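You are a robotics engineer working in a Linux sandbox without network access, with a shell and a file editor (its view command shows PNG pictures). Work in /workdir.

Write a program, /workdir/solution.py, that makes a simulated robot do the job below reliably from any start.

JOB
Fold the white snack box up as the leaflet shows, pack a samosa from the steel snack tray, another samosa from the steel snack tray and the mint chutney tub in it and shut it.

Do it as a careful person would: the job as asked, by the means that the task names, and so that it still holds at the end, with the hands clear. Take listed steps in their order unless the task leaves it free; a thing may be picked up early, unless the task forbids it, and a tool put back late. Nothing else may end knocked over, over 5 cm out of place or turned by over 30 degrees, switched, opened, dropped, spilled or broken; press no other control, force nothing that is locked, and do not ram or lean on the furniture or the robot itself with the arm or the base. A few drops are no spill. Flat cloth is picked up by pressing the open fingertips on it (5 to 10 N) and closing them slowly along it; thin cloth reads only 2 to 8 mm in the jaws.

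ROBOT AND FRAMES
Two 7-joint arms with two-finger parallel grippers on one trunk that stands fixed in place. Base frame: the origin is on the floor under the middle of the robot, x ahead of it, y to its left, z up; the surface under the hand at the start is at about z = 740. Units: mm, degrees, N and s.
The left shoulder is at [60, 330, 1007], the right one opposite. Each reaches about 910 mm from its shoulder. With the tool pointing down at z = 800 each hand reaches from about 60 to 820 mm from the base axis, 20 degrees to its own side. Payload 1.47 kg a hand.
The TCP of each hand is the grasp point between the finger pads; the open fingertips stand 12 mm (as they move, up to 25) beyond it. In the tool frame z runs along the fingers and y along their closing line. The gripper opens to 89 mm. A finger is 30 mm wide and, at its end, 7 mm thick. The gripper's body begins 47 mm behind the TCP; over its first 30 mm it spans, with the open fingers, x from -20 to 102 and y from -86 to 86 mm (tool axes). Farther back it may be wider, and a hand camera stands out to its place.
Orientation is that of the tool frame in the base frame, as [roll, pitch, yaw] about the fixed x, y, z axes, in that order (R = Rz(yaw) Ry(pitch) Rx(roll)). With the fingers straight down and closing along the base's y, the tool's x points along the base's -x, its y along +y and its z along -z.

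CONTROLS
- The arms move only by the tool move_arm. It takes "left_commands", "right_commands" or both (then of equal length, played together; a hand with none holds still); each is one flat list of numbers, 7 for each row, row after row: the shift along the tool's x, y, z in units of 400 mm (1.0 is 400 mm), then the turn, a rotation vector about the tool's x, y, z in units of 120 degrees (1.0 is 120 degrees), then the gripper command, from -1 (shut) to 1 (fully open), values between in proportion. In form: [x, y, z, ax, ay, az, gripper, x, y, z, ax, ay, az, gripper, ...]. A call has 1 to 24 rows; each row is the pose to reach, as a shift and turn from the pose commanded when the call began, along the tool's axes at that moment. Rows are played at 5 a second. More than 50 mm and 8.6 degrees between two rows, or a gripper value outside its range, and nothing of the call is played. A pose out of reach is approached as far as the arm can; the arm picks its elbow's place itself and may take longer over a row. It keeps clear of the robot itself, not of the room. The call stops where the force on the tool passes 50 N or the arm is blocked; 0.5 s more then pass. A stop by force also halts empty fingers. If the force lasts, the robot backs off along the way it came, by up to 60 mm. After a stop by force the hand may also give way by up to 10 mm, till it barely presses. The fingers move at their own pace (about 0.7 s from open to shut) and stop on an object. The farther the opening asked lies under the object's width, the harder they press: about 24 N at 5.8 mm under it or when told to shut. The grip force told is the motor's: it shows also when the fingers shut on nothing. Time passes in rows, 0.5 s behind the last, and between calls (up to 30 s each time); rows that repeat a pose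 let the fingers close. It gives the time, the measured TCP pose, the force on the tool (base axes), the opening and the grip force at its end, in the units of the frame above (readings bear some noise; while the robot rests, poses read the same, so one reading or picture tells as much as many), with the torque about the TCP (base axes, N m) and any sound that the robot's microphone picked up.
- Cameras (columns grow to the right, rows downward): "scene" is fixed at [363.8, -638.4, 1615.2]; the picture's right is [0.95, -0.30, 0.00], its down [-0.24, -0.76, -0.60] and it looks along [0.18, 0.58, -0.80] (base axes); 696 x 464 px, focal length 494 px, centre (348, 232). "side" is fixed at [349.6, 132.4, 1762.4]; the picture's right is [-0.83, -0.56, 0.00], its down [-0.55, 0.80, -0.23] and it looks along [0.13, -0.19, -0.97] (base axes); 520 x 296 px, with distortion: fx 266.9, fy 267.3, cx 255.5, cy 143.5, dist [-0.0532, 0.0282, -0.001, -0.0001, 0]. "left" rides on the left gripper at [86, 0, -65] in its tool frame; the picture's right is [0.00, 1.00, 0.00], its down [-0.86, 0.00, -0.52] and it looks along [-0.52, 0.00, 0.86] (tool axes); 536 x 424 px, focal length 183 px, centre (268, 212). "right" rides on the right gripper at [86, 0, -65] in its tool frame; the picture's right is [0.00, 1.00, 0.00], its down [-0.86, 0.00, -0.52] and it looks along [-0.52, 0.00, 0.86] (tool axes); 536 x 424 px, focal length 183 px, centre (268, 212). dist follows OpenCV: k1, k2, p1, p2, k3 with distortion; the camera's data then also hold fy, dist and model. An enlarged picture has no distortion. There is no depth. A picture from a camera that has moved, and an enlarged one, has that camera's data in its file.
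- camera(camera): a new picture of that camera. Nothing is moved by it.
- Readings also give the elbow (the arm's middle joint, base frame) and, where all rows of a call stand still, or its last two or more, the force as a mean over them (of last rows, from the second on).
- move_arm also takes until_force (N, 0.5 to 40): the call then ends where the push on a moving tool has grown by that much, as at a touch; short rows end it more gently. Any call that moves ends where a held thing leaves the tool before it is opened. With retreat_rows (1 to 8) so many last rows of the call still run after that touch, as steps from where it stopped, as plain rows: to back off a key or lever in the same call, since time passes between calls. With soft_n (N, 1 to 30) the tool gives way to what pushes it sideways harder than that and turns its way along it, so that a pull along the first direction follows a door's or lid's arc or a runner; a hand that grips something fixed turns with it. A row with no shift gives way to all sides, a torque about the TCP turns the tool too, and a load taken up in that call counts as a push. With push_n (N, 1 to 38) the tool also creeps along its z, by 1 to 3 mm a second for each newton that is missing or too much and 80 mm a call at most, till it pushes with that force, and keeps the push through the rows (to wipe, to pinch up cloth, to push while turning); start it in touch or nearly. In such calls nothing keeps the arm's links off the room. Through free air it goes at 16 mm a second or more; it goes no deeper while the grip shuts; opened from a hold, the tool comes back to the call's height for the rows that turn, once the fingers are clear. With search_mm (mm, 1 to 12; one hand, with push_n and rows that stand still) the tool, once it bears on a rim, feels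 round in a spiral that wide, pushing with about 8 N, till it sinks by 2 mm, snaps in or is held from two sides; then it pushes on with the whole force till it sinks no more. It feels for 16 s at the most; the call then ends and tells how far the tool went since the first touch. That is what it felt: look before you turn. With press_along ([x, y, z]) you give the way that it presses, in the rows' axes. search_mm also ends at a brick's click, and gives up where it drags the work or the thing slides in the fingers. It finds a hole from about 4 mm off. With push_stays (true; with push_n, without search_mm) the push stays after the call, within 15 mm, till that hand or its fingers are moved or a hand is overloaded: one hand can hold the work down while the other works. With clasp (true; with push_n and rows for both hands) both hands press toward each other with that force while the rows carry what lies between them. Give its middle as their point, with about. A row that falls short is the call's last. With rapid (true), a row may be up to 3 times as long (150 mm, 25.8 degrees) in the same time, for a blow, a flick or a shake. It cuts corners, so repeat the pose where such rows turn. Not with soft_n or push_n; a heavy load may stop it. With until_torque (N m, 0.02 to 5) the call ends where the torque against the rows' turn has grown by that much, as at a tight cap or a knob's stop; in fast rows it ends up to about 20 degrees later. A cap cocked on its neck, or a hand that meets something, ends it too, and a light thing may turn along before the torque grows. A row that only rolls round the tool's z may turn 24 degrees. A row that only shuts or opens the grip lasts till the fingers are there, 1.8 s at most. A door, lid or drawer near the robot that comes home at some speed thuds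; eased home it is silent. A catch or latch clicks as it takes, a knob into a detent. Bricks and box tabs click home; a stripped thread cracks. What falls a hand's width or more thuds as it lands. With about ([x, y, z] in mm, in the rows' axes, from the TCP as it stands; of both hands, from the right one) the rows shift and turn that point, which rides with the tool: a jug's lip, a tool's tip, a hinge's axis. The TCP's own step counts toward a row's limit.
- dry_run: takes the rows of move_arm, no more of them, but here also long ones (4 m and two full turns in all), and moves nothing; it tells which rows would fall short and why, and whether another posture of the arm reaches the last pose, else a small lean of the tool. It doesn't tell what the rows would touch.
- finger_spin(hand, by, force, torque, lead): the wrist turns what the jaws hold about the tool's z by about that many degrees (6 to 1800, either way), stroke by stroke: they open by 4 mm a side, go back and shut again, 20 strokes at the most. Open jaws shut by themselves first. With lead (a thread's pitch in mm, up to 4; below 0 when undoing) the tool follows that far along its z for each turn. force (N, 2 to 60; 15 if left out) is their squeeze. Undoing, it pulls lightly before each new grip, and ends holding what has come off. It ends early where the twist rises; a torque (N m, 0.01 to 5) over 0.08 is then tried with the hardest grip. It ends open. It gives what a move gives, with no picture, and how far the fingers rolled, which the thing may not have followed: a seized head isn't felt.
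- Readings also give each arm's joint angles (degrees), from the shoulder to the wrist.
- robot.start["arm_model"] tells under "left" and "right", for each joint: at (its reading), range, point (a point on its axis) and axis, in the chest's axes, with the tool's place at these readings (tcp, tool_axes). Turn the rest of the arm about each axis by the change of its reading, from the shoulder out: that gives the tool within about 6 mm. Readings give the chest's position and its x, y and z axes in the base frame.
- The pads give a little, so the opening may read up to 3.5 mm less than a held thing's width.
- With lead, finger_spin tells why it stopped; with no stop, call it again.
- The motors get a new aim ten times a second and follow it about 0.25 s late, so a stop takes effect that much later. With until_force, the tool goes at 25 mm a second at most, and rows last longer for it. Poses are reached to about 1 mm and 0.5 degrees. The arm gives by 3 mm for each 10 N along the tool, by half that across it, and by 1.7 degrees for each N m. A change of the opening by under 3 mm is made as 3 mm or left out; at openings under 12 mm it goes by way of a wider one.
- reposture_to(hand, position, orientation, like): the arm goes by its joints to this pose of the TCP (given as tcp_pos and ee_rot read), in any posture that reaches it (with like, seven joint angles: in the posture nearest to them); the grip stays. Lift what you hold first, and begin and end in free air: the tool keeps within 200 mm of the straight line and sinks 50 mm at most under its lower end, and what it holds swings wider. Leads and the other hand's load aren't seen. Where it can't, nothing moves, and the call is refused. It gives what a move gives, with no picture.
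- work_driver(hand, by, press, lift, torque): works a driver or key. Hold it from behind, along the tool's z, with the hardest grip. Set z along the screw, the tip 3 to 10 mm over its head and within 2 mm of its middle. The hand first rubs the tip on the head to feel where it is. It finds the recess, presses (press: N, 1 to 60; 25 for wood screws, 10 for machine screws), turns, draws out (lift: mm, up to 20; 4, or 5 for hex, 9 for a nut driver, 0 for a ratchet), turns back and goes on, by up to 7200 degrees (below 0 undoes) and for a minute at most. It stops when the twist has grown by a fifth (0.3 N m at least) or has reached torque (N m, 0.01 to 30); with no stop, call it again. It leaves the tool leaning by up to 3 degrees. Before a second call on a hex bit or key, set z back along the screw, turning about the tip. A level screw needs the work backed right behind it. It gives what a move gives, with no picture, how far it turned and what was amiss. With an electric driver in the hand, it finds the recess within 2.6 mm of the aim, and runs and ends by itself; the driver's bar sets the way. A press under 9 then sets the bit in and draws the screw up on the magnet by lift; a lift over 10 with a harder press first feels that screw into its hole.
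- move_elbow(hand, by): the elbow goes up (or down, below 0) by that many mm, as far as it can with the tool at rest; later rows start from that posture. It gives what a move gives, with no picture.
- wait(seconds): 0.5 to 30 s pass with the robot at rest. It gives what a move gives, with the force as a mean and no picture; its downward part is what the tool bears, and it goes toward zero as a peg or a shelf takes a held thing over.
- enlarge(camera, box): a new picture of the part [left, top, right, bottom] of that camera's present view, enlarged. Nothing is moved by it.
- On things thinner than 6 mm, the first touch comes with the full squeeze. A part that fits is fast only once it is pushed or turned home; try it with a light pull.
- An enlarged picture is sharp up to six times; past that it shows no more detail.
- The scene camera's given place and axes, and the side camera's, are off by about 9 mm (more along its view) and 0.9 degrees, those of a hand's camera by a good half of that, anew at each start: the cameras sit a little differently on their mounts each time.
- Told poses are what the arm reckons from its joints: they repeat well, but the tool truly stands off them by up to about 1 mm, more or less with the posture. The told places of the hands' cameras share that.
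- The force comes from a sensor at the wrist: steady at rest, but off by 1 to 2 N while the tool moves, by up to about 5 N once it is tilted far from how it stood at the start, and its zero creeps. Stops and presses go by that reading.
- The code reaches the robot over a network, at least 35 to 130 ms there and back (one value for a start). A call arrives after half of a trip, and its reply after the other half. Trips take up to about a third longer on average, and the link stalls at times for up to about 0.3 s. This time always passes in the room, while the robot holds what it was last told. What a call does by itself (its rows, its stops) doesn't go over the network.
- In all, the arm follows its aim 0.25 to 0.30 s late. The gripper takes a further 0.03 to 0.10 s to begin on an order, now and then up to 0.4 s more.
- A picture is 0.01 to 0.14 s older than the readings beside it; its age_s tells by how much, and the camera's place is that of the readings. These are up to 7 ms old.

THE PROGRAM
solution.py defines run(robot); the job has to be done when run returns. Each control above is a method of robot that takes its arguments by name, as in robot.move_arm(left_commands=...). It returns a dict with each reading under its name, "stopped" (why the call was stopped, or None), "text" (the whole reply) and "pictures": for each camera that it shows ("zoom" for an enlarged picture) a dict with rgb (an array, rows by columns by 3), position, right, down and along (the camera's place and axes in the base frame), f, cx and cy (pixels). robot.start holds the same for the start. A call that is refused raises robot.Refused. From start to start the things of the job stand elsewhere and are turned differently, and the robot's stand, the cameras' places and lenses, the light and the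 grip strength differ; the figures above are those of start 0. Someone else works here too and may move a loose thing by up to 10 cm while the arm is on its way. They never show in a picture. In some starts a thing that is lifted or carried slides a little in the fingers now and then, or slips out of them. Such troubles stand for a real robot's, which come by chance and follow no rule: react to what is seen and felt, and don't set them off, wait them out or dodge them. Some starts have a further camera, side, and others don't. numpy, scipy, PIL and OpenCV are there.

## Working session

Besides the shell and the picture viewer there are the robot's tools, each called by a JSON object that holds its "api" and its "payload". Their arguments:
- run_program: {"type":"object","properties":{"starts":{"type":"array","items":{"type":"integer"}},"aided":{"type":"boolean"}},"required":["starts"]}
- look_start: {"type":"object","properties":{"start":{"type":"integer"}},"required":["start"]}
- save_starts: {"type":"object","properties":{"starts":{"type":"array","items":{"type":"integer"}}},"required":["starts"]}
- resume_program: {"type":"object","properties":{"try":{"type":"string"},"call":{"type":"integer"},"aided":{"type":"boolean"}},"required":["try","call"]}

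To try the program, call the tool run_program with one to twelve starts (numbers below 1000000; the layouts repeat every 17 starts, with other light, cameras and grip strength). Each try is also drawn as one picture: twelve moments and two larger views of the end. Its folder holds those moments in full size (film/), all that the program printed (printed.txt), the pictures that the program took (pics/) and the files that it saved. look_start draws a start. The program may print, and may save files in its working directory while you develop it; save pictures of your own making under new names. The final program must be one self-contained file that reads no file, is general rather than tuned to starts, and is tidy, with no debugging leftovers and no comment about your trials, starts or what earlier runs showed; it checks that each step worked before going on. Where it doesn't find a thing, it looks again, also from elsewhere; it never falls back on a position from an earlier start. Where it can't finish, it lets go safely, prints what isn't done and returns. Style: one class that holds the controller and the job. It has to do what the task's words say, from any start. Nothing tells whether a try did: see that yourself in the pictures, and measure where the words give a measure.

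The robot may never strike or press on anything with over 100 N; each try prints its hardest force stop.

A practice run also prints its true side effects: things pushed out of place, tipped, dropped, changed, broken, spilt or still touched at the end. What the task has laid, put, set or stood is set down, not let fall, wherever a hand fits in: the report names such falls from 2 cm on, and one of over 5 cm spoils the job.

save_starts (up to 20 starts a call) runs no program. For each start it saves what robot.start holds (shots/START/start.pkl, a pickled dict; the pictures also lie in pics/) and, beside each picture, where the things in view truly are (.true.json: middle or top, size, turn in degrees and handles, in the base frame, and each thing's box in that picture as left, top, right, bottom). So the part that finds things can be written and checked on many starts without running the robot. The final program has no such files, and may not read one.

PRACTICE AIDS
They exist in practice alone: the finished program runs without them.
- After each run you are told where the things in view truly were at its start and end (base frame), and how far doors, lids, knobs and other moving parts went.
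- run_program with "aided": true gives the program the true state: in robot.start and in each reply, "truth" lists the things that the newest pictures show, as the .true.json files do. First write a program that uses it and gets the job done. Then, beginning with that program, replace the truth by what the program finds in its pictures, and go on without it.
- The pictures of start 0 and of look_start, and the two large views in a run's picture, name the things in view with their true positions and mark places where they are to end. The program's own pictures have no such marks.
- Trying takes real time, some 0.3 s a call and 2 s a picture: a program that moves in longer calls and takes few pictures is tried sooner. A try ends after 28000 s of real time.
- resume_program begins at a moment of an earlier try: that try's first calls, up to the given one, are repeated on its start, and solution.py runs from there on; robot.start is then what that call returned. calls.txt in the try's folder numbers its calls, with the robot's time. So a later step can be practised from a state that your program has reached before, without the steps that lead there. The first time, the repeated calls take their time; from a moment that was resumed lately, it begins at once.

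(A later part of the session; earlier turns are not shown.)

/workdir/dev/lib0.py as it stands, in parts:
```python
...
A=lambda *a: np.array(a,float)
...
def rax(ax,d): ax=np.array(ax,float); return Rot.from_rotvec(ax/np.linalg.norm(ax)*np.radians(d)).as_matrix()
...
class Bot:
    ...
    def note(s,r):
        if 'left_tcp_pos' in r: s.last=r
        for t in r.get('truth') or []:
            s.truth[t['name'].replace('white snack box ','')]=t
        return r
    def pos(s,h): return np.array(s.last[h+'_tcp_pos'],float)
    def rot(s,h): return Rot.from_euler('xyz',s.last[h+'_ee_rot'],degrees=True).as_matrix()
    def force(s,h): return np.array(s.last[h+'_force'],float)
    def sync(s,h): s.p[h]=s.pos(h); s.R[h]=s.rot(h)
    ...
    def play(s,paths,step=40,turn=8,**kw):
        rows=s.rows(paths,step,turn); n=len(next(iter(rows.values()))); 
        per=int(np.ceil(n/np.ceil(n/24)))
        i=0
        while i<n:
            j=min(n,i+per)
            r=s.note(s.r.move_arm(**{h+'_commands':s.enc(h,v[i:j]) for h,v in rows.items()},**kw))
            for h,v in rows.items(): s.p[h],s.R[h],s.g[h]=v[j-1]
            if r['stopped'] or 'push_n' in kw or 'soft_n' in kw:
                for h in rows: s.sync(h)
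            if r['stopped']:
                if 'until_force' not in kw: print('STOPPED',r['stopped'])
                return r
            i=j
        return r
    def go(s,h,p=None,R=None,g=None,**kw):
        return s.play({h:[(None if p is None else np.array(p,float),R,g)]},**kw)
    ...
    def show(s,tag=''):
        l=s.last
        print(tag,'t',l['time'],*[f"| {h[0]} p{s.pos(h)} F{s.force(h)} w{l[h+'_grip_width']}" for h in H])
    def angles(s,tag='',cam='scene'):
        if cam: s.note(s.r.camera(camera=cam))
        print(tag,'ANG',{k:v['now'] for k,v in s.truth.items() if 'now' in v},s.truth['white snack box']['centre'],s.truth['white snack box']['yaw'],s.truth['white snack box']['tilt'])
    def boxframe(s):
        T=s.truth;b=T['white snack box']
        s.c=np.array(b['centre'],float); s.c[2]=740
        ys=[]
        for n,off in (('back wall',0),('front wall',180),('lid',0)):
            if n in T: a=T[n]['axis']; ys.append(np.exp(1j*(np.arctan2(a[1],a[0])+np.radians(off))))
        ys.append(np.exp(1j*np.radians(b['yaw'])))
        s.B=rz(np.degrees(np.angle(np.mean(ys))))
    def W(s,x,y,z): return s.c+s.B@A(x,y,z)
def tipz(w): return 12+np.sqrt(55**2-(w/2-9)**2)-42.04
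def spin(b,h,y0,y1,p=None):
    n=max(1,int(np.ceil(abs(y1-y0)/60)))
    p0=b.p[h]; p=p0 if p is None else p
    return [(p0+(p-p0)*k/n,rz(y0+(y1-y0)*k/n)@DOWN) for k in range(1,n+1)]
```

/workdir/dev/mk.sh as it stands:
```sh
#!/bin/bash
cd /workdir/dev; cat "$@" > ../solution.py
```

```bash
cd /workdir; cat $(ls -d runs/* | tail -1)/printed.txt
```

```text
hold t 18.6 | l p[ 531.7 -132.1  765.7] F[-4.   4.1 14.9] w0.0 | r p[ 355.  -213.3  940.3] F[-0.1 -0.2 -0.3] w88.8
 t 20.2 | l p[ 531.9 -132.3  765.7] F[-3.7  3.3 14.7] w0.0 | r p[ 337.  -189.9  771.2] F[-0.9  0.4  0. ] w59.6
table t 22.9 | l p[ 532.  -132.4  765.7] F[-3.2  3.3 14.5] w0.0 | r p[ 336.9 -190.   762.9] F[-0.5  0.1  0.2] w59.6
tip [160.1  39.5   0.1]
 t 23.6 | l p[ 532.  -132.4  765.7] F[-3.4  3.4 14.4] w0.0 | r p[ 337.  -191.1  763. ] F[-0.4 -0.1  0. ] w59.6
edge t 26.0 | l p[ 532.1 -132.5  765.7] F[-3.1  3.2 14.4] w0.0 | r p[ 343.2 -191.6  763.1] F[-0.4  0.  -0.2] w59.6
tip [153.6  40.1   0.2]
 ANG {'right side': 0.0, 'front wall': 0.0, 'back wall': 0.0, 'right front ear': 0.0, 'right back ear': 0.0, 'wall top': -0.0, 'left side': 0.0, 'inner wall': -0.0, 'left front ear': 0.0, 'left back ear': 0.0, 'right lid wing': 0.0} [475.0, -173.0, 741.0] 171.0 0
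0 t 26.8 | l p[ 532.1 -132.5  765.7] F[-3.1  3.1 14.5] w0.0 | r p[ 344.3 -192.3  763.5] F[-0.4  0.2 -0.2] w59.6
0 ANG {'right side': 0.0, 'front wall': 0.0, 'back wall': 0.0, 'right front ear': 0.0, 'right back ear': 0.0, 'wall top': -0.0, 'left side': 0.0, 'inner wall': -0.0, 'left front ear': 0.0, 'left back ear': 0.0, 'right lid wing': 0.0} [475.0, -173.0, 741.0] 171.0 0
3 t 27.8 | l p[ 532.1 -132.5  765.7] F[-3.   3.  14.1] w0.0 | r p[ 344.5 -191.3  765.9] F[-0.5  0.1 -0.4] w59.6
3 ANG {'right side': 0.0, 'front wall': 0.0, 'back wall': 0.0, 'right front ear': 0.0, 'right back ear': 0.0, 'wall top': -0.0, 'left side': 0.0, 'inner wall': -0.0, 'left front ear': 0.0, 'left back ear': 0.0, 'right lid wing': 0.0} [475.0, -173.0, 741.0] 171.0 0
8 t 29.0 | l p[ 532.2 -132.5  765.7] F[-2.8  2.8 14.2] w0.0 | r p[ 345.3 -192.   770.7] F[-0.4  0.  -0.4] w59.6
8 ANG {'right side': 0.0, 'front wall': 0.0, 'back wall': 0.0, 'right front ear': 0.0, 'right back ear': 0.0, 'wall top': -0.0, 'left side': 0.0, 'inner wall': -0.0, 'left front ear': 0.0, 'left back ear': 0.0, 'right lid wing': 0.0} [475.0, -173.0, 741.0] 171.0 0
15 t 30.3 | l p[ 532.2 -132.6  765.7] F[-2.8  2.9 14.2] w0.0 | r p[ 346.7 -192.6  777.2] F[-0.5 -0.1 -0.2] w59.6
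15 ANG {'right side': 0.0, 'front wall': 0.0, 'back wall': 0.0, 'right front ear': 0.0, 'right back ear': 0.0, 'wall top': -0.0, 'left side': 0.0, 'inner wall': -0.0, 'left front ear': 0.0, 'left back ear': 0.0, 'right lid wing': 0.0} [475.0, -173.0, 741.0] 171.0 0
25 t 31.9 | l p[ 532.2 -132.6  765.7] F[-2.7  2.9 14.2] w0.0 | r p[ 350.  -192.2  786.5] F[-0.4  0.  -0.7] w59.6
25 ANG {'right side': 0.0, 'front wall': 0.0, 'back wall': 0.0, 'right front ear': 0.0, 'right back ear': 0.0, 'wall top': -0.0, 'left side': 0.0, 'inner wall': -0.0, 'left front ear': 0.0, 'left back ear': 0.0, 'right lid wing': 0.0} [475.0, -173.0, 741.0] 171.0 0
cam ANG {'right side': 0.0, 'front wall': 0.0, 'back wall': 0.0, 'right front ear': 0.0, 'right back ear': 0.0, 'wall top': -0.0, 'left side': 0.0, 'inner wall': -0.0, 'left front ear': 0.0, 'left back ear': 0.0, 'right lid wing': 0.0} [475.0, -173.0, 741.0] 171.0 0
released ANG {'right side': 0.0, 'front wall': 0.0, 'back wall': 0.0, 'right front ear': 0.0, 'right back ear': 0.0, 'wall top': -0.0, 'left side': 0.0, 'inner wall': -0.0, 'left front ear': 0.0, 'left back ear': 0.0, 'right lid wing': 0.0} [475.0, -173.0, 741.0] 171.0 0
5s ANG {'right side': 0.0, 'front wall': 0.0, 'back wall': 0.0, 'right front ear': 0.0, 'right back ear': 0.0, 'wall top': -0.0, 'left side': 0.0, 'inner wall': -0.0, 'left front ear': 0.0, 'left back ear': 0.0, 'right lid wing': 0.0} [475.0, -173.0, 741.0] 171.0 0
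time: 38.4
left_tcp_pos: [532.5, -132.8, 765.5]
left_ee_rot: [179.8, -0.3, -8.9]
left_force: [-2.4, 2.6, 14.0]
left_mean force: [-2.49, 2.66, 14.06]
left_still pressing with: 15
left_torque: [0.05, 0.14, -0.03]
left_grip_width: 0.0
left_grip_force: 22.5
left_joint angles: [50.9, 51.7, -9.5, 74.5, 9.2, 54.2, 30.8]
left_elbow: [232.0, 132.1, 1147.9]
right_tcp_pos: [332.3, -190.6, 786.2]
right_ee_rot: [-175.9, -0.1, -98.8]
right_force: [-0.4, -0.1, -0.4]
right_mean force: [-0.36, -0.1, -0.26]
right_torque: [0.01, -0.06, 0.0]
right_grip_width: 59.6
right_grip_force: 0.0
right_joint angles: [23.1, -10.2, 5.0, 164.8, -4.2, 22.2, 130.7]
right_elbow: [58.0, -325.9, 1305.1]
chest position: [-0.3, 0.2, 1007.0]
chest axes: [[1.0, 0.0, 0.0003], [0.0, 1.0, -0.0001], [-0.0003, 0.0001, 1.0]]
```

```bash
cd /workdir/dev; python3 - <<'E'
s=open('lib0.py').read()
s=s.replace("""print(tag,'ANG',{k:v['now'] for k,v in s.truth.items() if 'now' in v},""","""print(tag,'ANG',' '.join(''.join(x[0] for x in k.split()).upper()+('id' if k=='lid' else '')+':%.0f'%v['now'] for k,v in sorted(s.truth.items()) if 'now' in v and abs(v['now'])>0.4),""")
open('lib0.py','w').write(s)
E
cat > e3.py <<'E'
def run(robot):
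    b=Bot(robot); b.boxframe()
    yaw=np.degrees(np.arctan2(b.B[1,0],b.B[0,0]))%360-180
    b.play({'left':spin(b,'left',0,yaw+180,b.W(-50,-150,200))})
    b.play({'right':spin(b,'right',0,yaw-270,b.W(110,60,200))})
    b.go('left',b.W(-50,-50,60),g=-1); b.go('left',b.W(-50,-50,30))
    b.play({'left':[(None,None,None)]*6},push_n=15,push_stays=True); b.show('hold')
    b.boxframe()
    # right: pad against the edge
    R0=b.R['right']; w=60
    R=rax(b.B[:,1],4)@R0
    sy=np.sign(R[:,1]@b.B[:,0])
    off=A(0,sy*w/2,tipz(w))
    def tip(x,y,z,R=R): return (b.W(x,y,z)-R@off,R,w/44.5-1)
    def where(): return b.B.T@(b.pos('right')+b.rot('right')@off-b.c)
    b.play({'right':[tip(158,40,40),tip(158,40,8)]}); b.show()
    b.play({'right':[tip(158,40,-4)]},until_force=3,step=1); b.show('table')
    t=where(); print('tip',t)
    b.play({'right':[tip(145,40,t[2])]},until_force=2,step=1); b.show('edge')
    t=where(); print('tip',t)
    pa=[float(x) for x in b.R['right'].T@(-b.B[:,0])]
    p0=b.p['right']
    b.play({'right':[(p0,)]*8},push_n=5,press_along=pa); b.show('press'); print(where()); print(b.last['text'])
    p0=b.p['right']
    b.play({'right':[(p0,)]*5+[(p0+A(0,0,k*1.0),) for k in range(1,13)]},push_n=5,press_along=pa); b.show('lift'); print(where()); b.angles('',None)
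    p0=b.p['right']
    b.play({'right':[(p0+A(0,0,k*1.0)-b.B[:,0]*k*0.35,) for k in range(1,13)]},push_n=5,press_along=pa); b.show('lift'); print(where())
    b.angles('cam')
    t=where()
    b.play({'right':[tip(165,40,t[2])]}); b.angles('released')
    b.note(robot.wait(seconds=5)); b.angles('5s')
E
./mk.sh lib0.py e3.py
```

```text
(no output)
```

{"api": "run_program", "payload": {"starts": [16], "aided": true}}

```text
start 16: the program ran to its end; ended at 41 s after 17 calls; force stops 0; side effects: snack box is still touched; picture: runs/006_start16/film.png
truly, at the start (base frame, mm): white snack box middle [473.0, -171.0, 741.0], turned 171.0 degrees; samosa middle [618.0, 134.0, 754.0], turned 166.0 degrees; white snack box inside top [473.0, -172.0, 742.0], turned 171.0 degrees; samosa middle [696.0, 164.0, 754.0], turned 116.0 degrees; mint chutney tub middle [532.0, 111.0, 756.0], turned 108.0 degrees; white snack box right side middle [350.0, -153.0, 741.0], turned to -0.0 degrees (shut 90.0, open 0.0); white snack box front wall middle [489.0, -65.0, 741.0], turned to -0.0 degrees (shut 90.0, open 0.0); white snack box back wall middle [457.0, -278.0, 741.0], turned to -0.0 degrees (shut 90.0, open 0.0); white snack box right front ear middle [366.0, -47.0, 741.0], turned to -0.0 degrees (shut 90.0, open 0.0); white snack box right back ear middle [335.0, -258.0, 741.0], turned to 0.0 degrees (shut 90.0, open 0.0); white snack box wall top middle [494.0, -35.0, 741.0], turned to 0.0 degrees (shut 90.0, open 0.0); white snack box left side middle [596.0, -190.0, 741.0], turned to 0.0 degrees (shut 90.0, open 0.0); white snack box inner wall middle [498.0, -5.0, 741.0], turned to 0.0 degrees (shut 90.0, open 0.0); steel snack tray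 middle [618.0, 140.0, 746.0], turned 108.0 degrees; white snack box left front ear middle [611.0, -84.0, 741.0], turned to -0.0 degrees (shut 90.0, open 0.0); white snack box left back ear middle [579.0, -295.0, 741.0], turned to 0.0 degrees (shut 90.0, open 0.0)
truly, at the end (base frame, mm): white snack box middle [476.0, -173.0, 741.0], turned 172.0 degrees; samosa middle [618.0, 134.0, 754.0], turned 166.0 degrees; white snack box inside top [476.0, -175.0, 742.0], turned 172.0 degrees; samosa middle [696.0, 164.0, 754.0], turned 116.0 degrees; mint chutney tub middle [532.0, 111.0, 756.0], turned 108.0 degrees; white snack box right side middle [353.0, -155.0, 741.0], turned to 0.0 degrees (shut 90.0, open 0.0); white snack box front wall middle [492.0, -67.0, 741.0], turned to 0.0 degrees (shut 90.0, open 0.0); white snack box right back ear middle [338.0, -261.0, 741.0], turned to 0.0 degrees (shut 90.0, open 0.0); white snack box left side middle [599.0, -191.0, 741.0], turned to 0.0 degrees (shut 90.0, open 0.0); white snack box left front ear middle [614.0, -86.0, 741.0], turned to 0.0 degrees (shut 90.0, open 0.0); white snack box wall top middle [496.0, -37.0, 741.0], turned to -0.0 degrees (shut 90.0, open 0.0); white snack box inner wall middle [500.0, -7.0, 741.0], turned to -0.0 degrees (shut 90.0, open 0.0); white snack box right front ear middle [369.0, -50.0, 741.0], turned to 0.0 degrees (shut 90.0, open 0.0); white snack box back wall middle [461.0, -280.0, 741.0], turned to 0.0 degrees (shut 90.0, open 0.0); white snack box left back ear middle [583.0, -297.0, 741.0], turned to 0.0 degrees (shut 90.0, open 0.0); white snack box right lid wing middle [332.0, -370.0, 741.0], turned to 0.0 degrees (shut 90.0, open 0.0)
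truly, parts that move: white snack box right side turns from 90 (shut) to 0 (open) degrees: -0 at the start, -0 to -0 on the way, 0 at the end; white snack box front wall turns from 90 (shut) to 0 (open) degrees: -0 at the start, -0 to -0 on the way, 0 at the end; white snack box back wall turns from 90 (shut) to 0 (open) degrees: -0 at the start, -0 to -0 on the way, 0 at the end; white snack box right front ear turns from 90 (shut) to 0 (open) degrees: -0 at the start, -0 to -0 on the way, 0 at the end; white snack box right back ear turns from 90 (shut) to 0 (open) degrees: 0 at the start, 0 to 0 on the way, 0 at the end; white snack box wall top turns from 90 (shut) to 0 (open) degrees: 0 at the start, 0 to 0 on the way, -0 at the end; white snack box left side turns from 90 (shut) to 0 (open) degrees: 0 at the start, 0 to 0 on the way, 0 at the end; white snack box inner wall turns from 90 (shut) to 0 (open) degrees: 0 at the start, 0 to 0 on the way, -0 at the end
hold t 18.0 | l p[ 530.8 -130.9  765.6] F[-3.8  3.7 15.2] w0.0 | r p[ 354.8 -213.4  940. ] F[-0.5  0.2 -0.3] w88.8
 t 19.7 | l p[ 530.8 -130.9  765.6] F[-3.6  3.5 15.1] w0.0 | r p[ 339.5 -191.4  771.4] F[-0.6 -0.2 -0.2] w59.6
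table t 22.4 | l p[ 530.9 -131.   765.6] F[-3.4  3.2 14.9] w0.0 | r p[ 340.3 -191.3  762.9] F[-0.4  0.2 -0.1] w59.6
tip [157.6  39.3  -0. ]
edge t 24.5 | l p[ 531.  -131.1  765.6] F[-3.1  3.5 14.9] w0.0 | r p[ 344.4 -192.4  763. ] F[-0.6  0.  -0.5] w59.6
tip [153.4  39.8   0.1]
press t 26.7 | l p[ 532.1 -131.4  765.4] F[-1.1  1.6 13.9] w0.0 | r p[ 347.1 -193.3  762.4] F[-4.3 -0.6  1.9] w60.4
[150.8  40.5  -0.2]
time: 26.7
left_tcp_pos: [532.1, -131.4, 765.4]
left_ee_rot: [179.5, -0.4, -8.7]
left_force: [-1.1, 1.6, 13.9]
left_mean force: [-1.65, 2.05, 14.05]
left_still pressing with: 15
left_torque: [0.06, 0.13, 0.02]
left_grip_width: 0.0
left_grip_force: 21.9
left_joint angles: [50.8, 51.1, -9.5, 75.6, 9.4, 53.5, 30.5]
left_elbow: [230.9, 132.8, 1150.8]
right_tcp_pos: [347.1, -193.3, 762.4]
right_ee_rot: [-176.4, -0.2, -98.6]
right_force: [-4.3, -0.6, 1.9]
right_mean force: [-3.7, -0.15, 1.4]
right_torque: [0.04, 0.06, 0.06]
right_grip_width: 60.4
right_grip_force: 2.0
right_joint angles: [21.6, -2.0, 3.9, 162.3, -6.9, 17.0, 130.6]
right_elbow: [97.9, -311.1, 1302.1]
right joints allow a turn about the tool's z of: [40.0, -300.0]
chest position: [-0.3, 0.2, 1007.0]
chest axes: [[1.0, 0.0, 0.0004], [0.0, 1.0, -0.0001], [-0.0004, 0.0001, 1.0]]
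lift t 30.6 | l p[ 532.9 -131.6  765.5] F[-0.7  1.7 15.1] w0.0 | r p[ 352.3 -193.4  775.2] F[-0.5 -0.3 -0.6] w59.6
[145.5  39.7  12.4]
 ANG  [476.0, -173.0, 741.0] 172.0 0
lift t 33.6 | l p[ 532.9 -131.7  765.5] F[-0.6  1.6 15.1] w0.0 | r p[ 379.6 -197.5  786.7] F[-0.7  0.  -0.3] w59.6
[117.9  39.6  23.9]
cam ANG  [476.0, -173.0, 741.0] 172.0 0
released ANG  [476.0, -173.0, 741.0] 172.0 0
5s ANG  [476.0, -173.0, 741.0] 172.0 0
```

```bash
cd /workdir/dev; cat > e4.py <<'E'
def run(robot):
    b=Bot(robot); b.boxframe()
    yaw=np.degrees(np.arctan2(b.B[1,0],b.B[0,0]))%360-180
    b.play({'left':spin(b,'left',0,yaw+180,b.W(-50,-200,200))})
    b.play({'right':spin(b,'right',0,yaw-270,b.W(110,160,200))})
    b.go('left',b.W(-60,-60,60),g=-1); b.go('left',b.W(-60,-60,30))
    b.play({'left':[(None,None,None)]*6},push_n=12,push_stays=True); b.show('hold')
    b.boxframe()
    R0=b.R['right']; w=0
    R=rax(b.B[:,1],30)@R0
    sy=np.sign(R[:,1]@b.B[:,0])
    off=A(0,-sy*5.5,tipz(w))
    def tip(x,y,z,R=R): return (b.W(x,y,z)-R@off,R,-1)
    def where(): return b.B.T@(b.pos('right')+b.rot('right')@off-b.c)
    b.play({'right':[tip(165,50,60),tip(165,50,-10)]}); b.show()
    b.play({'right':[tip(146,50,-15)]},step=3); b.show(); b.angles()
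    b.note(robot.wait(seconds=1)); f0=b.force('right')
    def ang(): return b.truth['right side']['now']
    def at(a,r=48): return tip(96+r*np.cos(np.radians(a)),50,r*np.sin(np.radians(a)))
    def rep(tag): print(tag,where(),'F',b.B.T@(np.array(b.last.get('right_mean force',b.last['right_force']))-f0),'ang',ang())
    prev=-15
    for top in (10,20,30,45,60,75,90):
        for a in list(np.arange(prev,top,7.5))+[top]:
            b.play({'right':[at(a)]*3},step=4); rep(a)
        b.play({'right':[at(a) for a in np.linspace(top,-15,6)]},step=8); rep('back')
        b.note(robot.wait(seconds=3)); rep('3s'); b.angles()
        prev=top-15
        b.play({'right':[at(a) for a in np.linspace(-15,prev,5)]},step=8)
E
./mk.sh lib0.py e4.py
```

```text
(no output)
```

{"api": "run_program", "payload": {"starts": [2], "aided": true}}

```text
start 2: the program ran to its end; ended at 129 s after 73 calls; force stops 0; side effects: none; picture: runs/007_start2/film.png
truly, at the start (base frame, mm): white snack box middle [384.0, -26.0, 741.0], turned -178.0 degrees; samosa middle [483.0, 213.0, 756.0], turned 91.0 degrees; white snack box inside top [384.0, -27.0, 742.0], turned -178.0 degrees; samosa middle [400.0, 219.0, 756.0], turned 141.0 degrees; mint chutney tub middle [313.0, 236.0, 757.0], turned 83.0 degrees; roti cloth middle [506.0, 581.0, 753.0], its own corners [[430.0, 586.0, 741.0], [506.0, 628.0, 741.0], [632.0, 632.0, 741.0], [519.0, 530.0, 741.0]], 30% lying open; steel snack tray middle [402.0, 225.0, 747.0], turned 83.0 degrees; white snack box back wall middle [387.0, -134.0, 741.0], turned to 0.1 degrees (shut 90.0, open 0.0); white snack box front wall middle [380.0, 82.0, 741.0], turned to 0.0 degrees (shut 90.0, open 0.0); white snack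 box left side middle [508.0, -22.0, 741.0], turned to 0.0 degrees (shut 90.0, open 0.0); white snack box right side middle [260.0, -30.0, 741.0], turned to -0.0 degrees (shut 90.0, open 0.0); white snack box wall top middle [379.0, 112.0, 741.0], turned to -0.1 degrees (shut 90.0, open 0.0); white snack box left back ear middle [511.0, -128.0, 741.0], turned to 0.0 degrees (shut 90.0, open 0.0); white snack box left front ear middle [504.0, 85.0, 741.0], turned to -0.0 degrees (shut 90.0, open 0.0); white snack box right back ear middle [264.0, -137.0, 741.0], turned to 0.0 degrees (shut 90.0, open 0.0); white snack box right front ear middle [256.0, 76.0, 741.0], turned to -0.0 degrees (shut 90.0, open 0.0)
truly, at the end (base frame, mm): white snack box middle [384.0, -26.0, 741.0], turned -178.0 degrees; samosa middle [483.0, 213.0, 756.0], turned 91.0 degrees; white snack box inside top [384.0, -27.0, 742.0], turned -178.0 degrees; samosa middle [400.0, 219.0, 756.0], turned 141.0 degrees; mint chutney tub middle [313.0, 236.0, 757.0], turned 83.0 degrees; white snack box right back ear middle [264.0, -137.0, 741.0], turned to 0.0 degrees (shut 90.0, open 0.0); white snack box right side middle [260.0, -30.0, 741.0], turned to -0.0 degrees (shut 90.0, open 0.0); white snack box back wall middle [387.0, -134.0, 741.0], turned to 0.1 degrees (shut 90.0, open 0.0); steel snack tray middle [402.0, 225.0, 747.0], turned 83.0 degrees; white snack box right lid wing middle [277.0, -245.0, 741.0], turned to 0.0 degrees (shut 90.0, open 0.0); white snack box right front ear middle [256.0, 76.0, 741.0], turned to -0.0 degrees (shut 90.0, open 0.0); white snack box lid middle [391.0, -238.0, 741.0], turned to -0.1 degrees (shut 90.0, open 0.0); white snack box front wall middle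 [380.0, 82.0, 741.0], turned to 0.0 degrees (shut 90.0, open 0.0); roti cloth middle [506.0, 581.0, 753.0], its own corners [[430.0, 586.0, 741.0], [506.0, 628.0, 741.0], [632.0, 632.0, 741.0], [519.0, 530.0, 741.0]], 30% lying open; white snack box inner wall middle [378.0, 142.0, 741.0], turned to -0.1 degrees (shut 90.0, open 0.0); white snack box wall top middle [379.0, 112.0, 741.0], turned to -0.1 degrees (shut 90.0, open 0.0)
truly, parts that move: white snack box back wall turns from 90 (shut) to 0 (open) degrees: 0.1 at the start, 0.1 to 0.1 on the way, 0.1 at the end; white snack box front wall turns from 90 (shut) to 0 (open) degrees: 0 at the start, 0 to 0 on the way, 0 at the end; white snack box left side turns from 90 (shut) to 0 (open) degrees: 0 at the start, 0 to 0 on the way, 0 at the end; white snack box right side turns from 90 (shut) to 0 (open) degrees: -0 at the start, -0 to -0 on the way, -0 at the end; white snack box wall top turns from 90 (shut) to 0 (open) degrees: -0.1 at the start, -0.1 to -0.1 on the way, -0.1 at the end; white snack box left back ear turns from 90 (shut) to 0 (open) degrees: 0 at the start, 0 to 0 on the way, 0 at the end; white snack box left front ear turns from 90 (shut) to 0 (open) degrees: -0 at the start, -0 to -0 on the way, -0 at the end; white snack box right back ear turns from 90 (shut) to 0 (open) degrees: 0 at the start, 0 to 0 on the way, 0 at the end
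.1  0.1  0.1] ang -0.0
3s [139.5  55.9  63.3] F [-0.   0.   0.2] ang -0.0
 ANG  [384.0, -26.0, 741.0] -178.0 0
-5.0 [140.4  55.7  71.2] F [-0.4 -0.  -0.1] ang -0.0
2.5 [140.1  56.   78.4] F [ 0.1 -0.  -0. ] ang -0.0
10.0 [139.2  56.1  84.3] F [0.2 0.  0.1] ang -0.0
17.5 [137.4  56.5  90.1] F [-0.1  0.1  0.1] ang -0.0
20 [136.9  55.8  92.1] F [-0.1 -0.  -0. ] ang -0.0
back [138.9  56.5  63. ] F [0.1 0.1 0.1] ang -0.0
3s [138.8  56.4  63.2] F [0.1 0.1 0.2] ang -0.0
 ANG  [384.0, -26.0, 741.0] -178.0 0
5.0 [140.1  56.2  79.9] F [0.  0.  0.1] ang -0.0
12.5 [138.5  56.1  87. ] F [ 0.1  0.2 -0. ] ang -0.0
20.0 [136.8  55.6  92.1] F [0.1 0.2 0.1] ang -0.0
27.5 [134.4  56.2  98.5] F [0.1 0.2 0. ] ang -0.0
30 [133.2  56.2  99.1] F [-0.1  0.2 -0. ] ang -0.0
back [139.1  56.4  63.3] F [-0.1  0.2 -0.2] ang -0.0
3s [139.   56.4  63.4] F [ 0.   0.2 -0.1] ang -0.0
 ANG  [384.0, -26.0, 741.0] -178.0 0
15.0 [138.3  55.9  88. ] F [ 0.2  0.2 -0. ] ang -0.0
22.5 [136.5  56.2  94.2] F [-0.   0.2 -0.1] ang -0.0
30.0 [133.6  56.3  99.7] F [ 0.1  0.3 -0. ] ang -0.0
37.5 [130.   56.3 104.8] F [ 0.   0.2 -0.2] ang -0.0
45 [125.8  56.5 109.2] F [-0.1  0.2 -0.2] ang -0.0
back [139.4  55.7  63.3] F [-0.1  0.3  0.4] ang -0.0
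3s [139.4  55.9  63.5] F [ 0.1  0.2 -0. ] ang -0.0
 ANG  [384.0, -26.0, 741.0] -178.0 0
30.0 [133.2  55.8  99.6] F [-0.1  0.2 -0.2] ang -0.0
37.5 [129.3  56.  104.4] F [ 0.2  0.3 -0.1] ang -0.0
45.0 [124.9  56.5 109.1] F [ 0.1  0.3 -0.1] ang -0.0
52.5 [120.6  55.9 113.1] F [-0.   0.4 -0.1] ang -0.0
60 [115.   56.  116.4] F [-0.1  0.5 -0. ] ang -0.0
back [139.3  56.3  62.7] F [0.  0.5 0. ] ang -0.0
3s [139.2  56.2  63. ] F [ 0.1  0.3 -0. ] ang -0.0
 ANG  [384.0, -26.0, 741.0] -178.0 0
45.0 [125.   56.2 109.2] F [ 0.   0.2 -0.1] ang -0.0
52.5 [120.2  55.8 113.6] F [ 0.   0.4 -0.2] ang -0.0
60.0 [114.7  55.7 117. ] F [-0.   0.3  0. ] ang -0.0
67.5 [109.3  56.4 119.1] F [-0.1  0.2 -0.2] ang -0.0
75 [103.7  56.  121.1] F [ 0.   0.3 -0. ] ang -0.0
back [139.4  55.9  63.8] F [-0.1  0.1  0.2] ang -0.0
3s [139.3  55.9  64.1] F [-0.   0.2  0.2] ang -0.0
 ANG  [384.0, -26.0, 741.0] -178.0 0
60.0 [114.8  56.3 116.5] F [ 0.2  0.1 -0. ] ang -0.0
67.5 [109.3  56.1 118.9] F [0.  0.2 0.2] ang -0.0
75.0 [103.   55.9 121.2] F [0.1 0.2 0. ] ang -0.0
82.5 [ 96.8  56.1 122. ] F [ 0.1  0.2 -0. ] ang -0.0
90 [ 91.1  56.3 122.3] F [0.2 0.3 0. ] ang -0.0
back [139.5  56.2  63.3] F [-0.1  0.5  0.2] ang -0.0
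3s [139.4  56.   63.6] F [0.  0.3 0.1] ang -0.0
 ANG  [384.0, -26.0, 741.0] -178.0 0
```

```bash
cd /workdir; cat $(ls -d runs/* | tail -1)/printed.txt
```

```text
hold t 15.0 | l p[336.9 403.7 784.7] F[-0.1  0.   0. ] w0.0 | r p[ 279.5 -189.1  939.8] F[0.1 0.2 0. ] w88.8
 t 17.9 | l p[336.3 403.5 770.1] F[ 0.3 -0.2 -0.1] w0.0 | r p[208.2 -87.8 825. ] F[-0.2 -0.1  0.1] w0.0
 t 19.9 | l p[336.3 403.5 770.1] F[ 0.5 -0.4 -0.5] w0.0 | r p[227.3 -86.9 819.8] F[ 0.  -0.1 -0.2] w0.0
 ANG  [384.0, -26.0, 741.0] -178.0 0
-15.0 [139.1  55.7  63.4] F [-0.1  0.  -0.2] ang -0.0
-7.5 [139.9  55.7  70.1] F [-0.1  0.   0. ] ang -0.0
0.0 [140.   55.9  76.2] F [-0.1  0.1 -0.1] ang -0.0
7.5 [139.9  56.1  82.3] F [-0.2  0.  -0. ] ang -0.0
10 [139.2  56.7  84.3] F [-0.   0.1  0. ] ang -0.0
back [139.5  56.   63.1] F [-0.1  0.1  0.1] ang -0.0
3s [139.5  55.9  63.3] F [-0.   0.   0.2] ang -0.0
 ANG  [384.0, -26.0, 741.0] -178.0 0
-5.0 [140.4  55.7  71.2] F [-0.4 -0.  -0.1] ang -0.0
2.5 [140.1  56.   78.4] F [ 0.1 -0.  -0. ] ang -0.0
10.0 [139.2  56.1  84.3] F [0.2 0.  0.1] ang -0.0
17.5 [137.4  56.5  90.1] F [-0.1  0.1  0.1] ang -0.0
20 [136.9  55.8  92.1] F [-0.1 -0.  -0. ] ang -0.0
back [138.9  56.5  63. ] F [0.1 0.1 0.1] ang -0.0
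3s [138.8  56.4  63.2] F [0.1 0.1 0.2] ang -0.0
 ANG  [384.0, -26.0, 741.0] -178.0 0
5.0 [140.1  56.2  79.9] F [0.  0.  0.1] ang -0.0
12.5 [138.5  56.1  87. ] F [ 0.1  0.2 -0. ] ang -0.0
20.0 [136.8  55.6  92.1] F [0.1 0.2 0.1] ang -0.0
27.5 [134.4  56.2  98.5] F [0.1 0.2 0. ] ang -0.0
30 [133.2  56.2  99.1] F [-0.1  0.2 -0. ] ang -0.0
back [139.1  56.4  63.3] F [-0.1  0.2 -0.2] ang -0.0
3s [139.   56.4  63.4] F [ 0.   0.2 -0.1] ang -0.0
 ANG  [384.0, -26.0, 741.0] -178.0 0
15.0 [138.3  55.9  88. ] F [ 0.2  0.2 -0. ] ang -0.0
22.5 [136.5  56.2  94.2] F [-0.   0.2 -0.1] ang -0.0
30.0 [133.6  56.3  99.7] F [ 0.1  0.3 -0. ] ang -0.0
37.5 [130.   56.3 104.8] F [ 0.   0.2 -0.2] ang -0.0
45 [125.8  56.5 109.2] F [-0.1  0.2 -0.2] ang -0.0
back [139.4  55.7  63.3] F [-0.1  0.3  0.4] ang -0.0
3s [139.4  55.9  63.5] F [ 0.1  0.2 -0. ] ang -0.0
 ANG  [384.0, -26.0, 741.0] -178.0 0
30.0 [133.2  55.8  99.6] F [-0.1  0.2 -0.2] ang -0.0
37.5 [129.3  56.  104.4] F [ 0.2  0.3 -0.1] ang -0.0
45.0 [124.9  56.5 109.1] F [ 0.1  0.3 -0.1] ang -0.0
52.5 [120.6  55.9 113.1] F [-0.   0.4 -0.1] ang -0.0
60 [115.   56.  116.4] F [-0.1  0.5 -0. ] ang -0.0
back [139.3  56.3  62.7] F [0.  0.5 0. ] ang -0.0
3s [139.2  56.2  63. ] F [ 0.1  0.3 -0. ] ang -0.0
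 ANG  [384.0, -26.0, 741.0] -178.0 0
45.0 [125.   56.2 109.2] F [ 0.   0.2 -0.1] ang -0.0
52.5 [120.2  55.8 113.6] F [ 0.   0.4 -0.2] ang -0.0
60.0 [114.7  55.7 117. ] F [-0.   0.3  0. ] ang -0.0
67.5 [109.3  56.4 119.1] F [-0.1  0.2 -0.2] ang -0.0
75 [103.7  56.  121.1] F [ 0.   0.3 -0. ] ang -0.0
back [139.4  55.9  63.8] F [-0.1  0.1  0.2] ang -0.0
3s [139.3  55.9  64.1] F [-0.   0.2  0.2] ang -0.0
 ANG  [384.0, -26.0, 741.0] -178.0 0
60.0 [114.8  56.3 116.5] F [ 0.2  0.1 -0. ] ang -0.0
67.5 [109.3  56.1 118.9] F [0.  0.2 0.2] ang -0.0
75.0 [103.   55.9 121.2] F [0.1 0.2 0. ] ang -0.0
82.5 [ 96.8  56.1 122. ] F [ 0.1  0.2 -0. ] ang -0.0
90 [ 91.1  56.3 122.3] F [0.2 0.3 0. ] ang -0.0
back [139.5  56.2  63.3] F [-0.1  0.5  0.2] ang -0.0
3s [139.4  56.   63.6] F [0.  0.3 0.1] ang -0.0
 ANG  [384.0, -26.0, 741.0] -178.0 0
```

View /workdir/runs/007_start2/film.png

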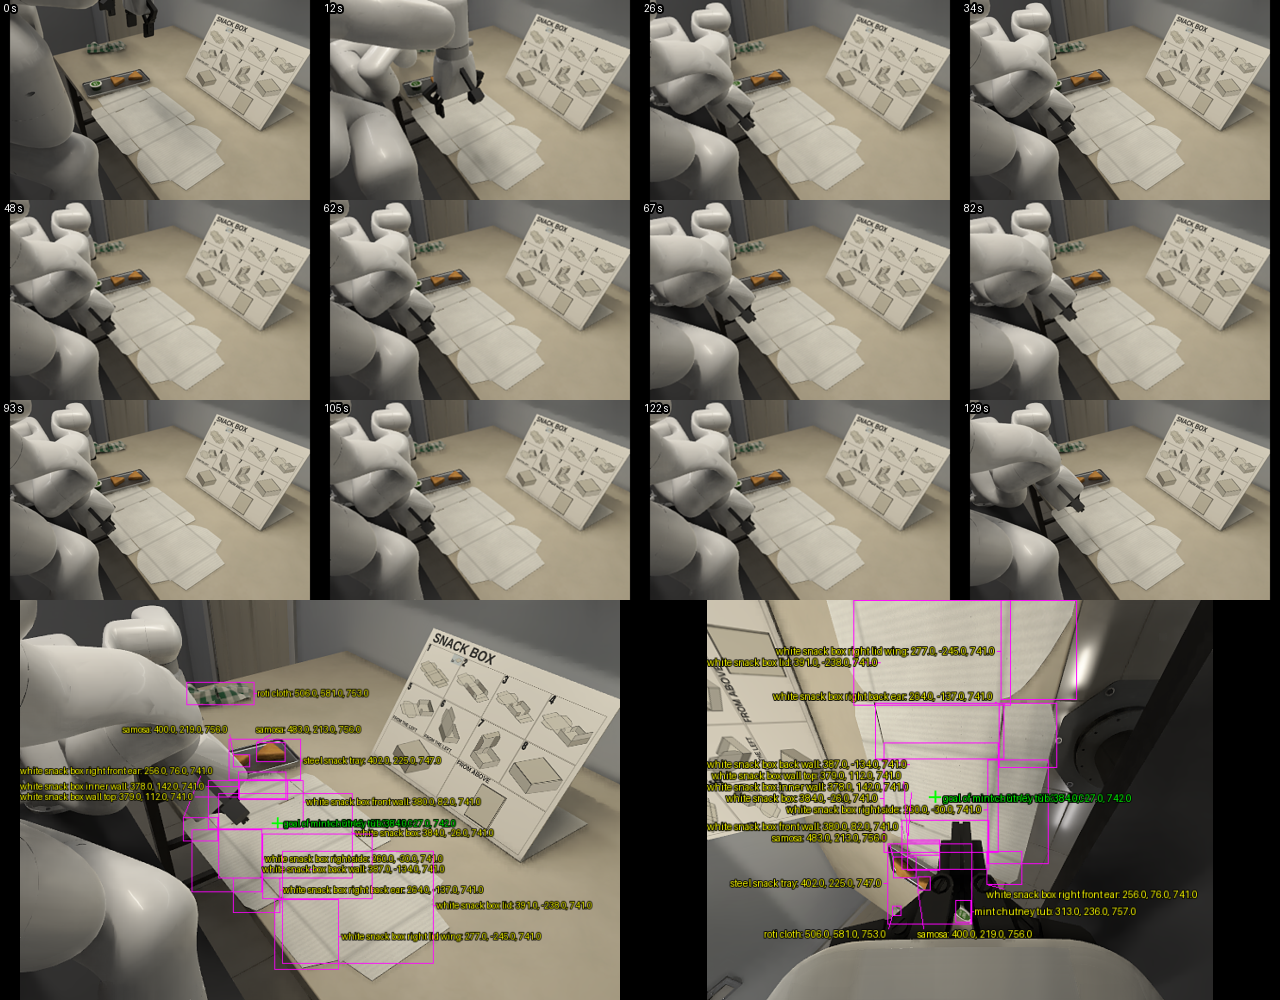

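```bash
cd /workdir; cat > dev/topv.py <<'E'
import pickle,numpy as np,cv2,json,glob
def proj(c,P):
    d=P-np.array(c['position']); z=d@np.array(c['along']); u=d@np.array(c['right'])/z; v=d@np.array(c['down'])/z
    if 'dist' in c:
        k1,k2,p1,p2,k3=c['dist']; r=u*u+v*v; f=1+k1*r+k2*r*r+k3*r**3
        u,v=u*f+2*p1*u*v+p2*(r+2*u*u),v*f+p1*(r+2*v*v)+2*p2*u*v
    return np.where(z>1,u*c['f']+c['cx'],-1e3),np.where(z>1,v*c.get('fy',c['f'])+c['cy'],-1e3)
def top(c,x0=100,x1=1000,y0=-750,y1=600,res=2.5,z=741):
    X,Y=np.meshgrid(np.arange(x1,x0,-res),np.arange(y1,y0,-res),indexing='ij')
    u,v=proj(c,np.dstack([X,Y,X*0+z]))
    return cv2.remap(np.ascontiguousarray(c['rgb'][...,::-1]),u.astype('f'),v.astype('f'),cv2.INTER_LINEAR)
if __name__=='__main__':
    ims=[]
    for s in range(17):
        d=pickle.load(open(f'shots/{s}/start.pkl','rb'))
        r=top(d['pictures']['right']); l=top(d['pictures']['left'])
        ym=(d['left_tcp_pos'][1]+d['right_tcp_pos'][1])/2+60
        k=int((600-ym)/2.5); r[:,:k]=l[:,:k]
        for x in range(200,1000,100): cv2.line(r,(0,int((1000-x)/2.5)),(540,int((1000-x)/2.5)),(0,160,0),1); cv2.putText(r,str(x),(0,int((1000-x)/2.5)),0,0.35,(0,255,255))
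        for y in (-400,0,400): cv2.line(r,(int((600-y)/2.5),0),(int((600-y)/2.5),360),(0,160,0),1)
        cv2.putText(r,str(s),(40,25),0,0.8,(0,255,255),2); ims.append(r)
    ims.append(ims[0]*0)
    for k in range(2): cv2.imwrite(f'v/top{k}.png',np.vstack([np.hstack(ims[9*k+3*i:9*k+3*i+3]) for i in range(3)]))
E
python3 dev/topv.py
```

```text
(no output)
```

View /workdir/v/top0.png

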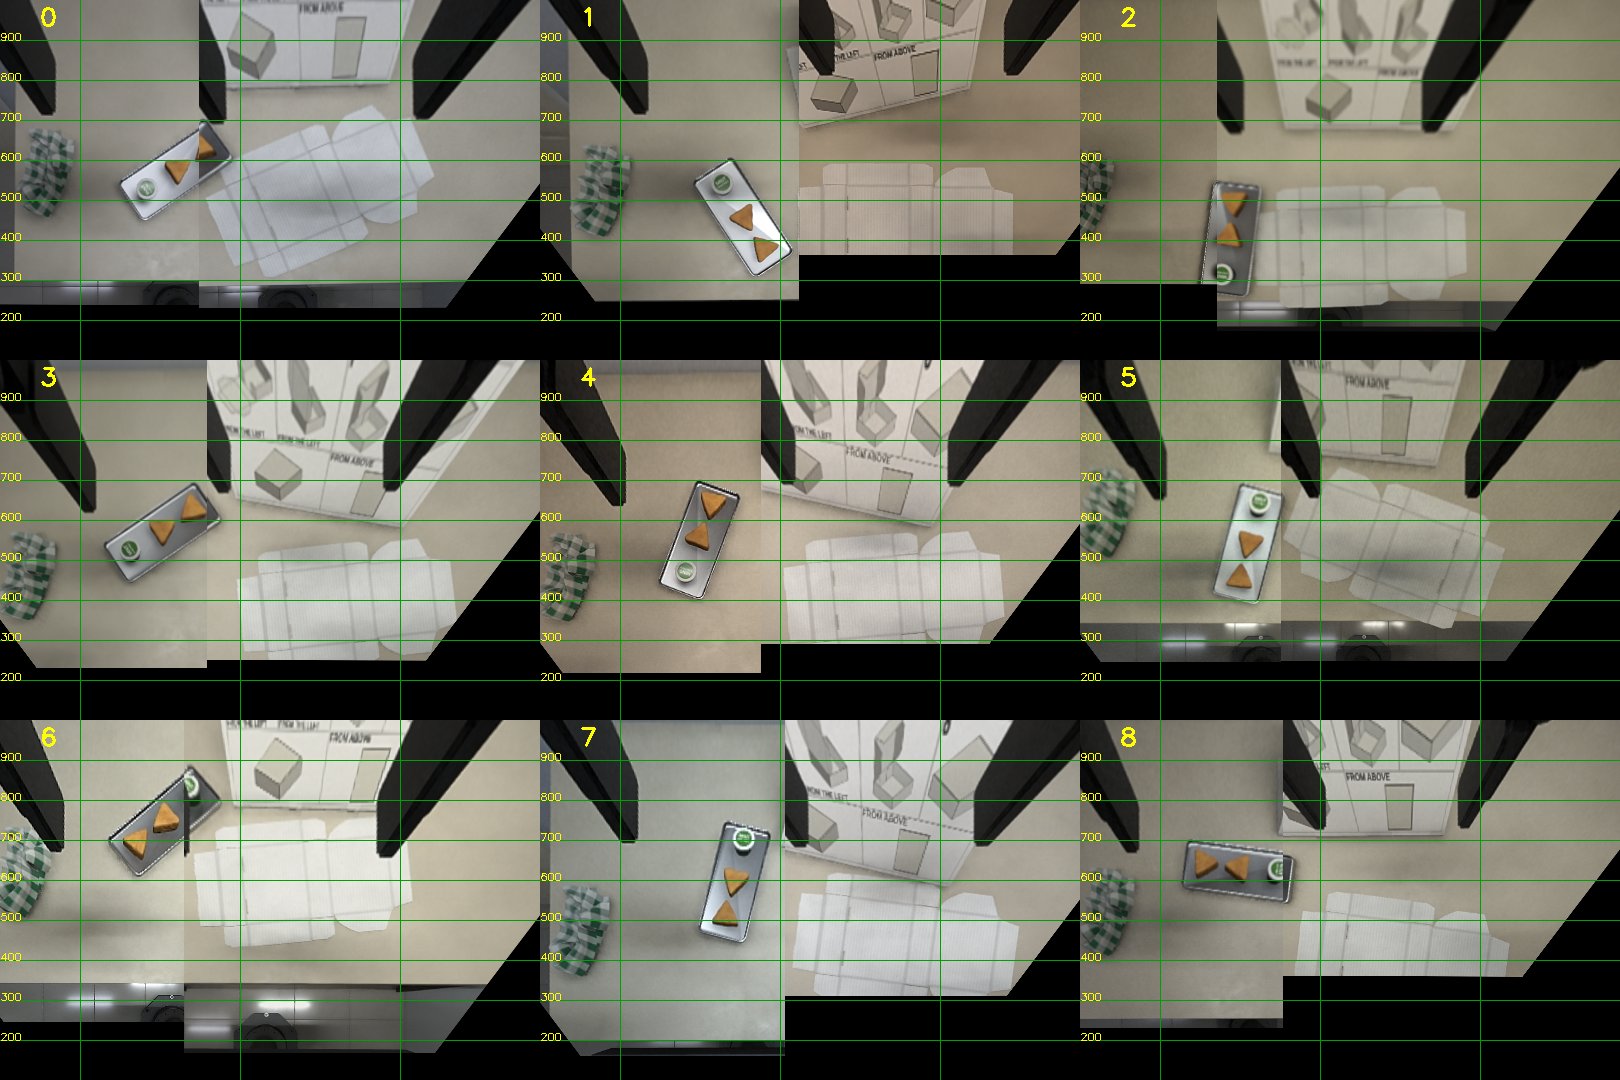

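View /workdir/v/top1.png

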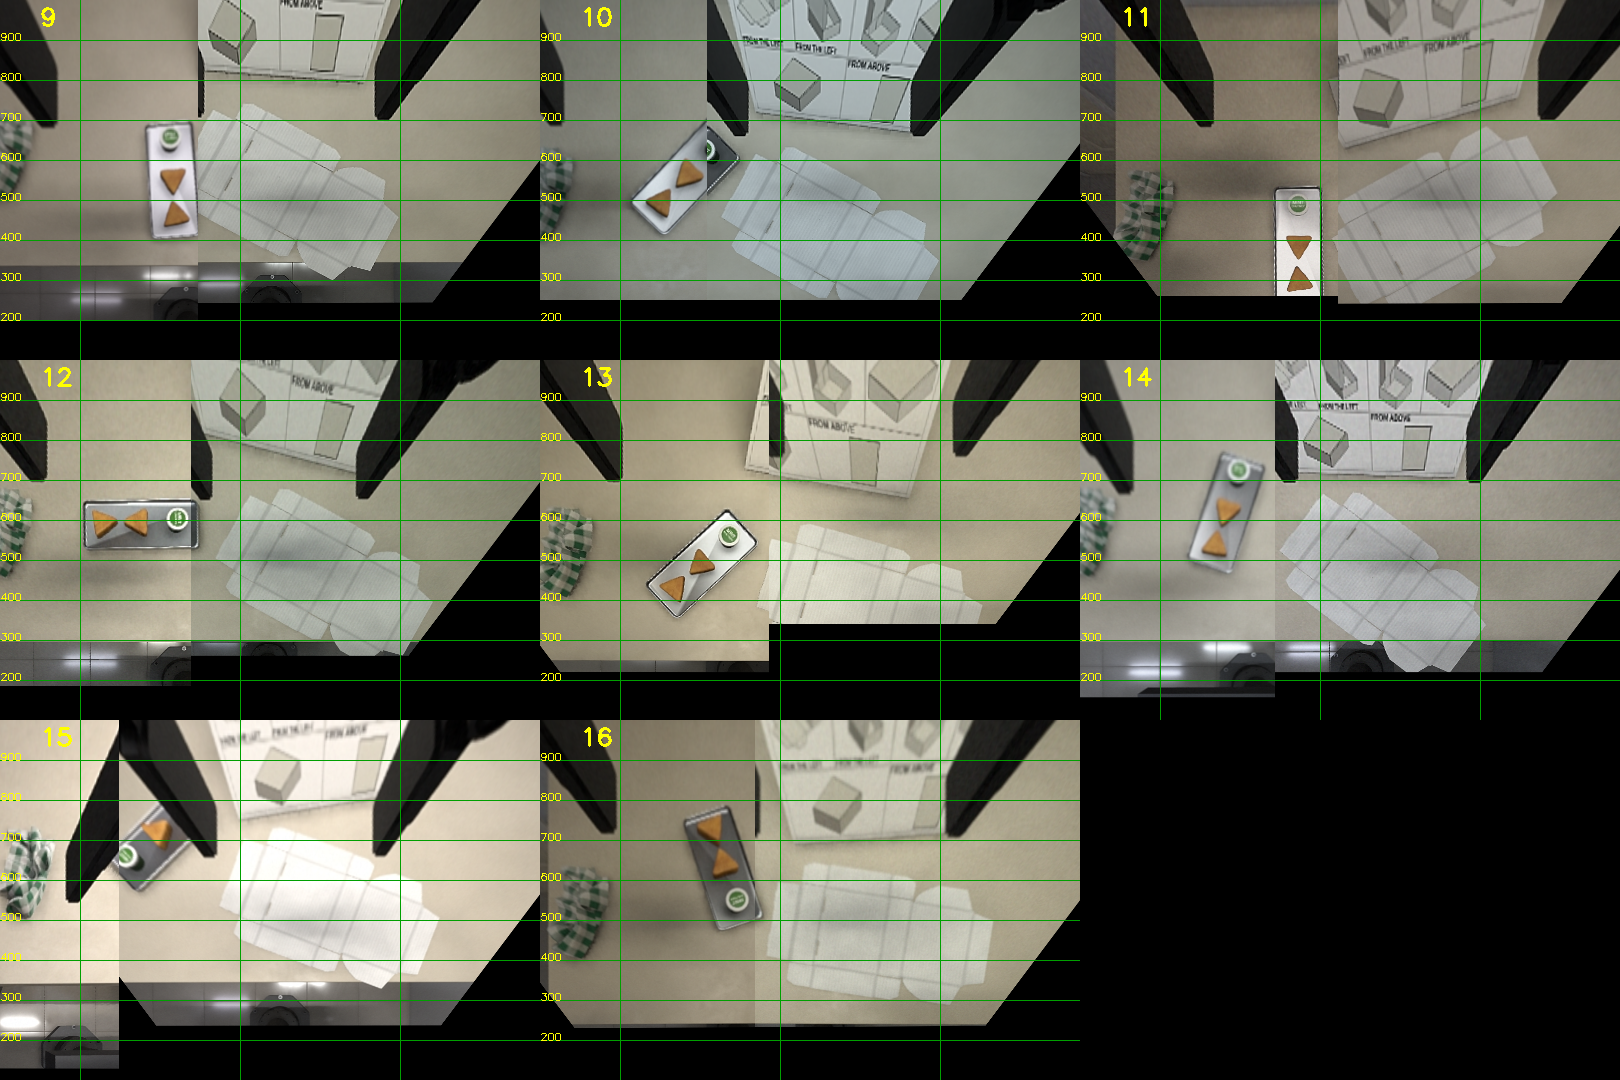

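```bash
cd /workdir/dev; python3 - <<'E'
s=open('lib0.py').read()
s=s.replace("""            if r['stopped']:
                if 'until""","""            for h in rows:
                e=np.linalg.norm(s.pos(h)-s.p[h]); a=np.degrees(Rot.from_matrix(s.rot(h).T@s.R[h]).magnitude())
                if e>3+0.4*np.linalg.norm(s.force(h)) or a>2.5:
                    print('SHORT',h,'%.1f mm %.1f deg'%(e,a),s.last[h+'_joint angles'],[l for l in r['text'].split('\\n') if 'short' in l or 'reach' in l]); s.sync(h)
            if r['stopped']:
                if 'until""")
open('lib0.py','w').write(s)
s=open('e4.py').read()
s=s.replace("""    b.go('left',b.W(-60,-60,60),g=-1); b.go('left',b.W(-60,-60,30))
""","""    b.play({'left':[(b.W(0,-60,60),None,-1),(b.W(0,-60,30),)],'right':[(b.W(0,220,60),None,-1),(b.W(0,220,30),)]})
    b.play({'left':[(None,)]*6,'right':[(None,)]*6},push_n=6); b.show('press')
    d=A(435-b.c[0],0,0)
    b.play({'left':[(b.p['left']+d,)],'right':[(b.p['right']+d+A(-28,0,0),)]},push_n=6,step=10); b.show('dragged'); b.angles()
    b.play({h:[(b.p[h]+A(0,0,80),)] for h in H}); b.boxframe()
    b.go('left',b.W(-60,-60,60),g=-1); b.go('left',b.W(-60,-60,30))
""")
open('e4.py','w').write(s)
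E
./mk.sh lib0.py e4.py
```

```text
(no output)
```

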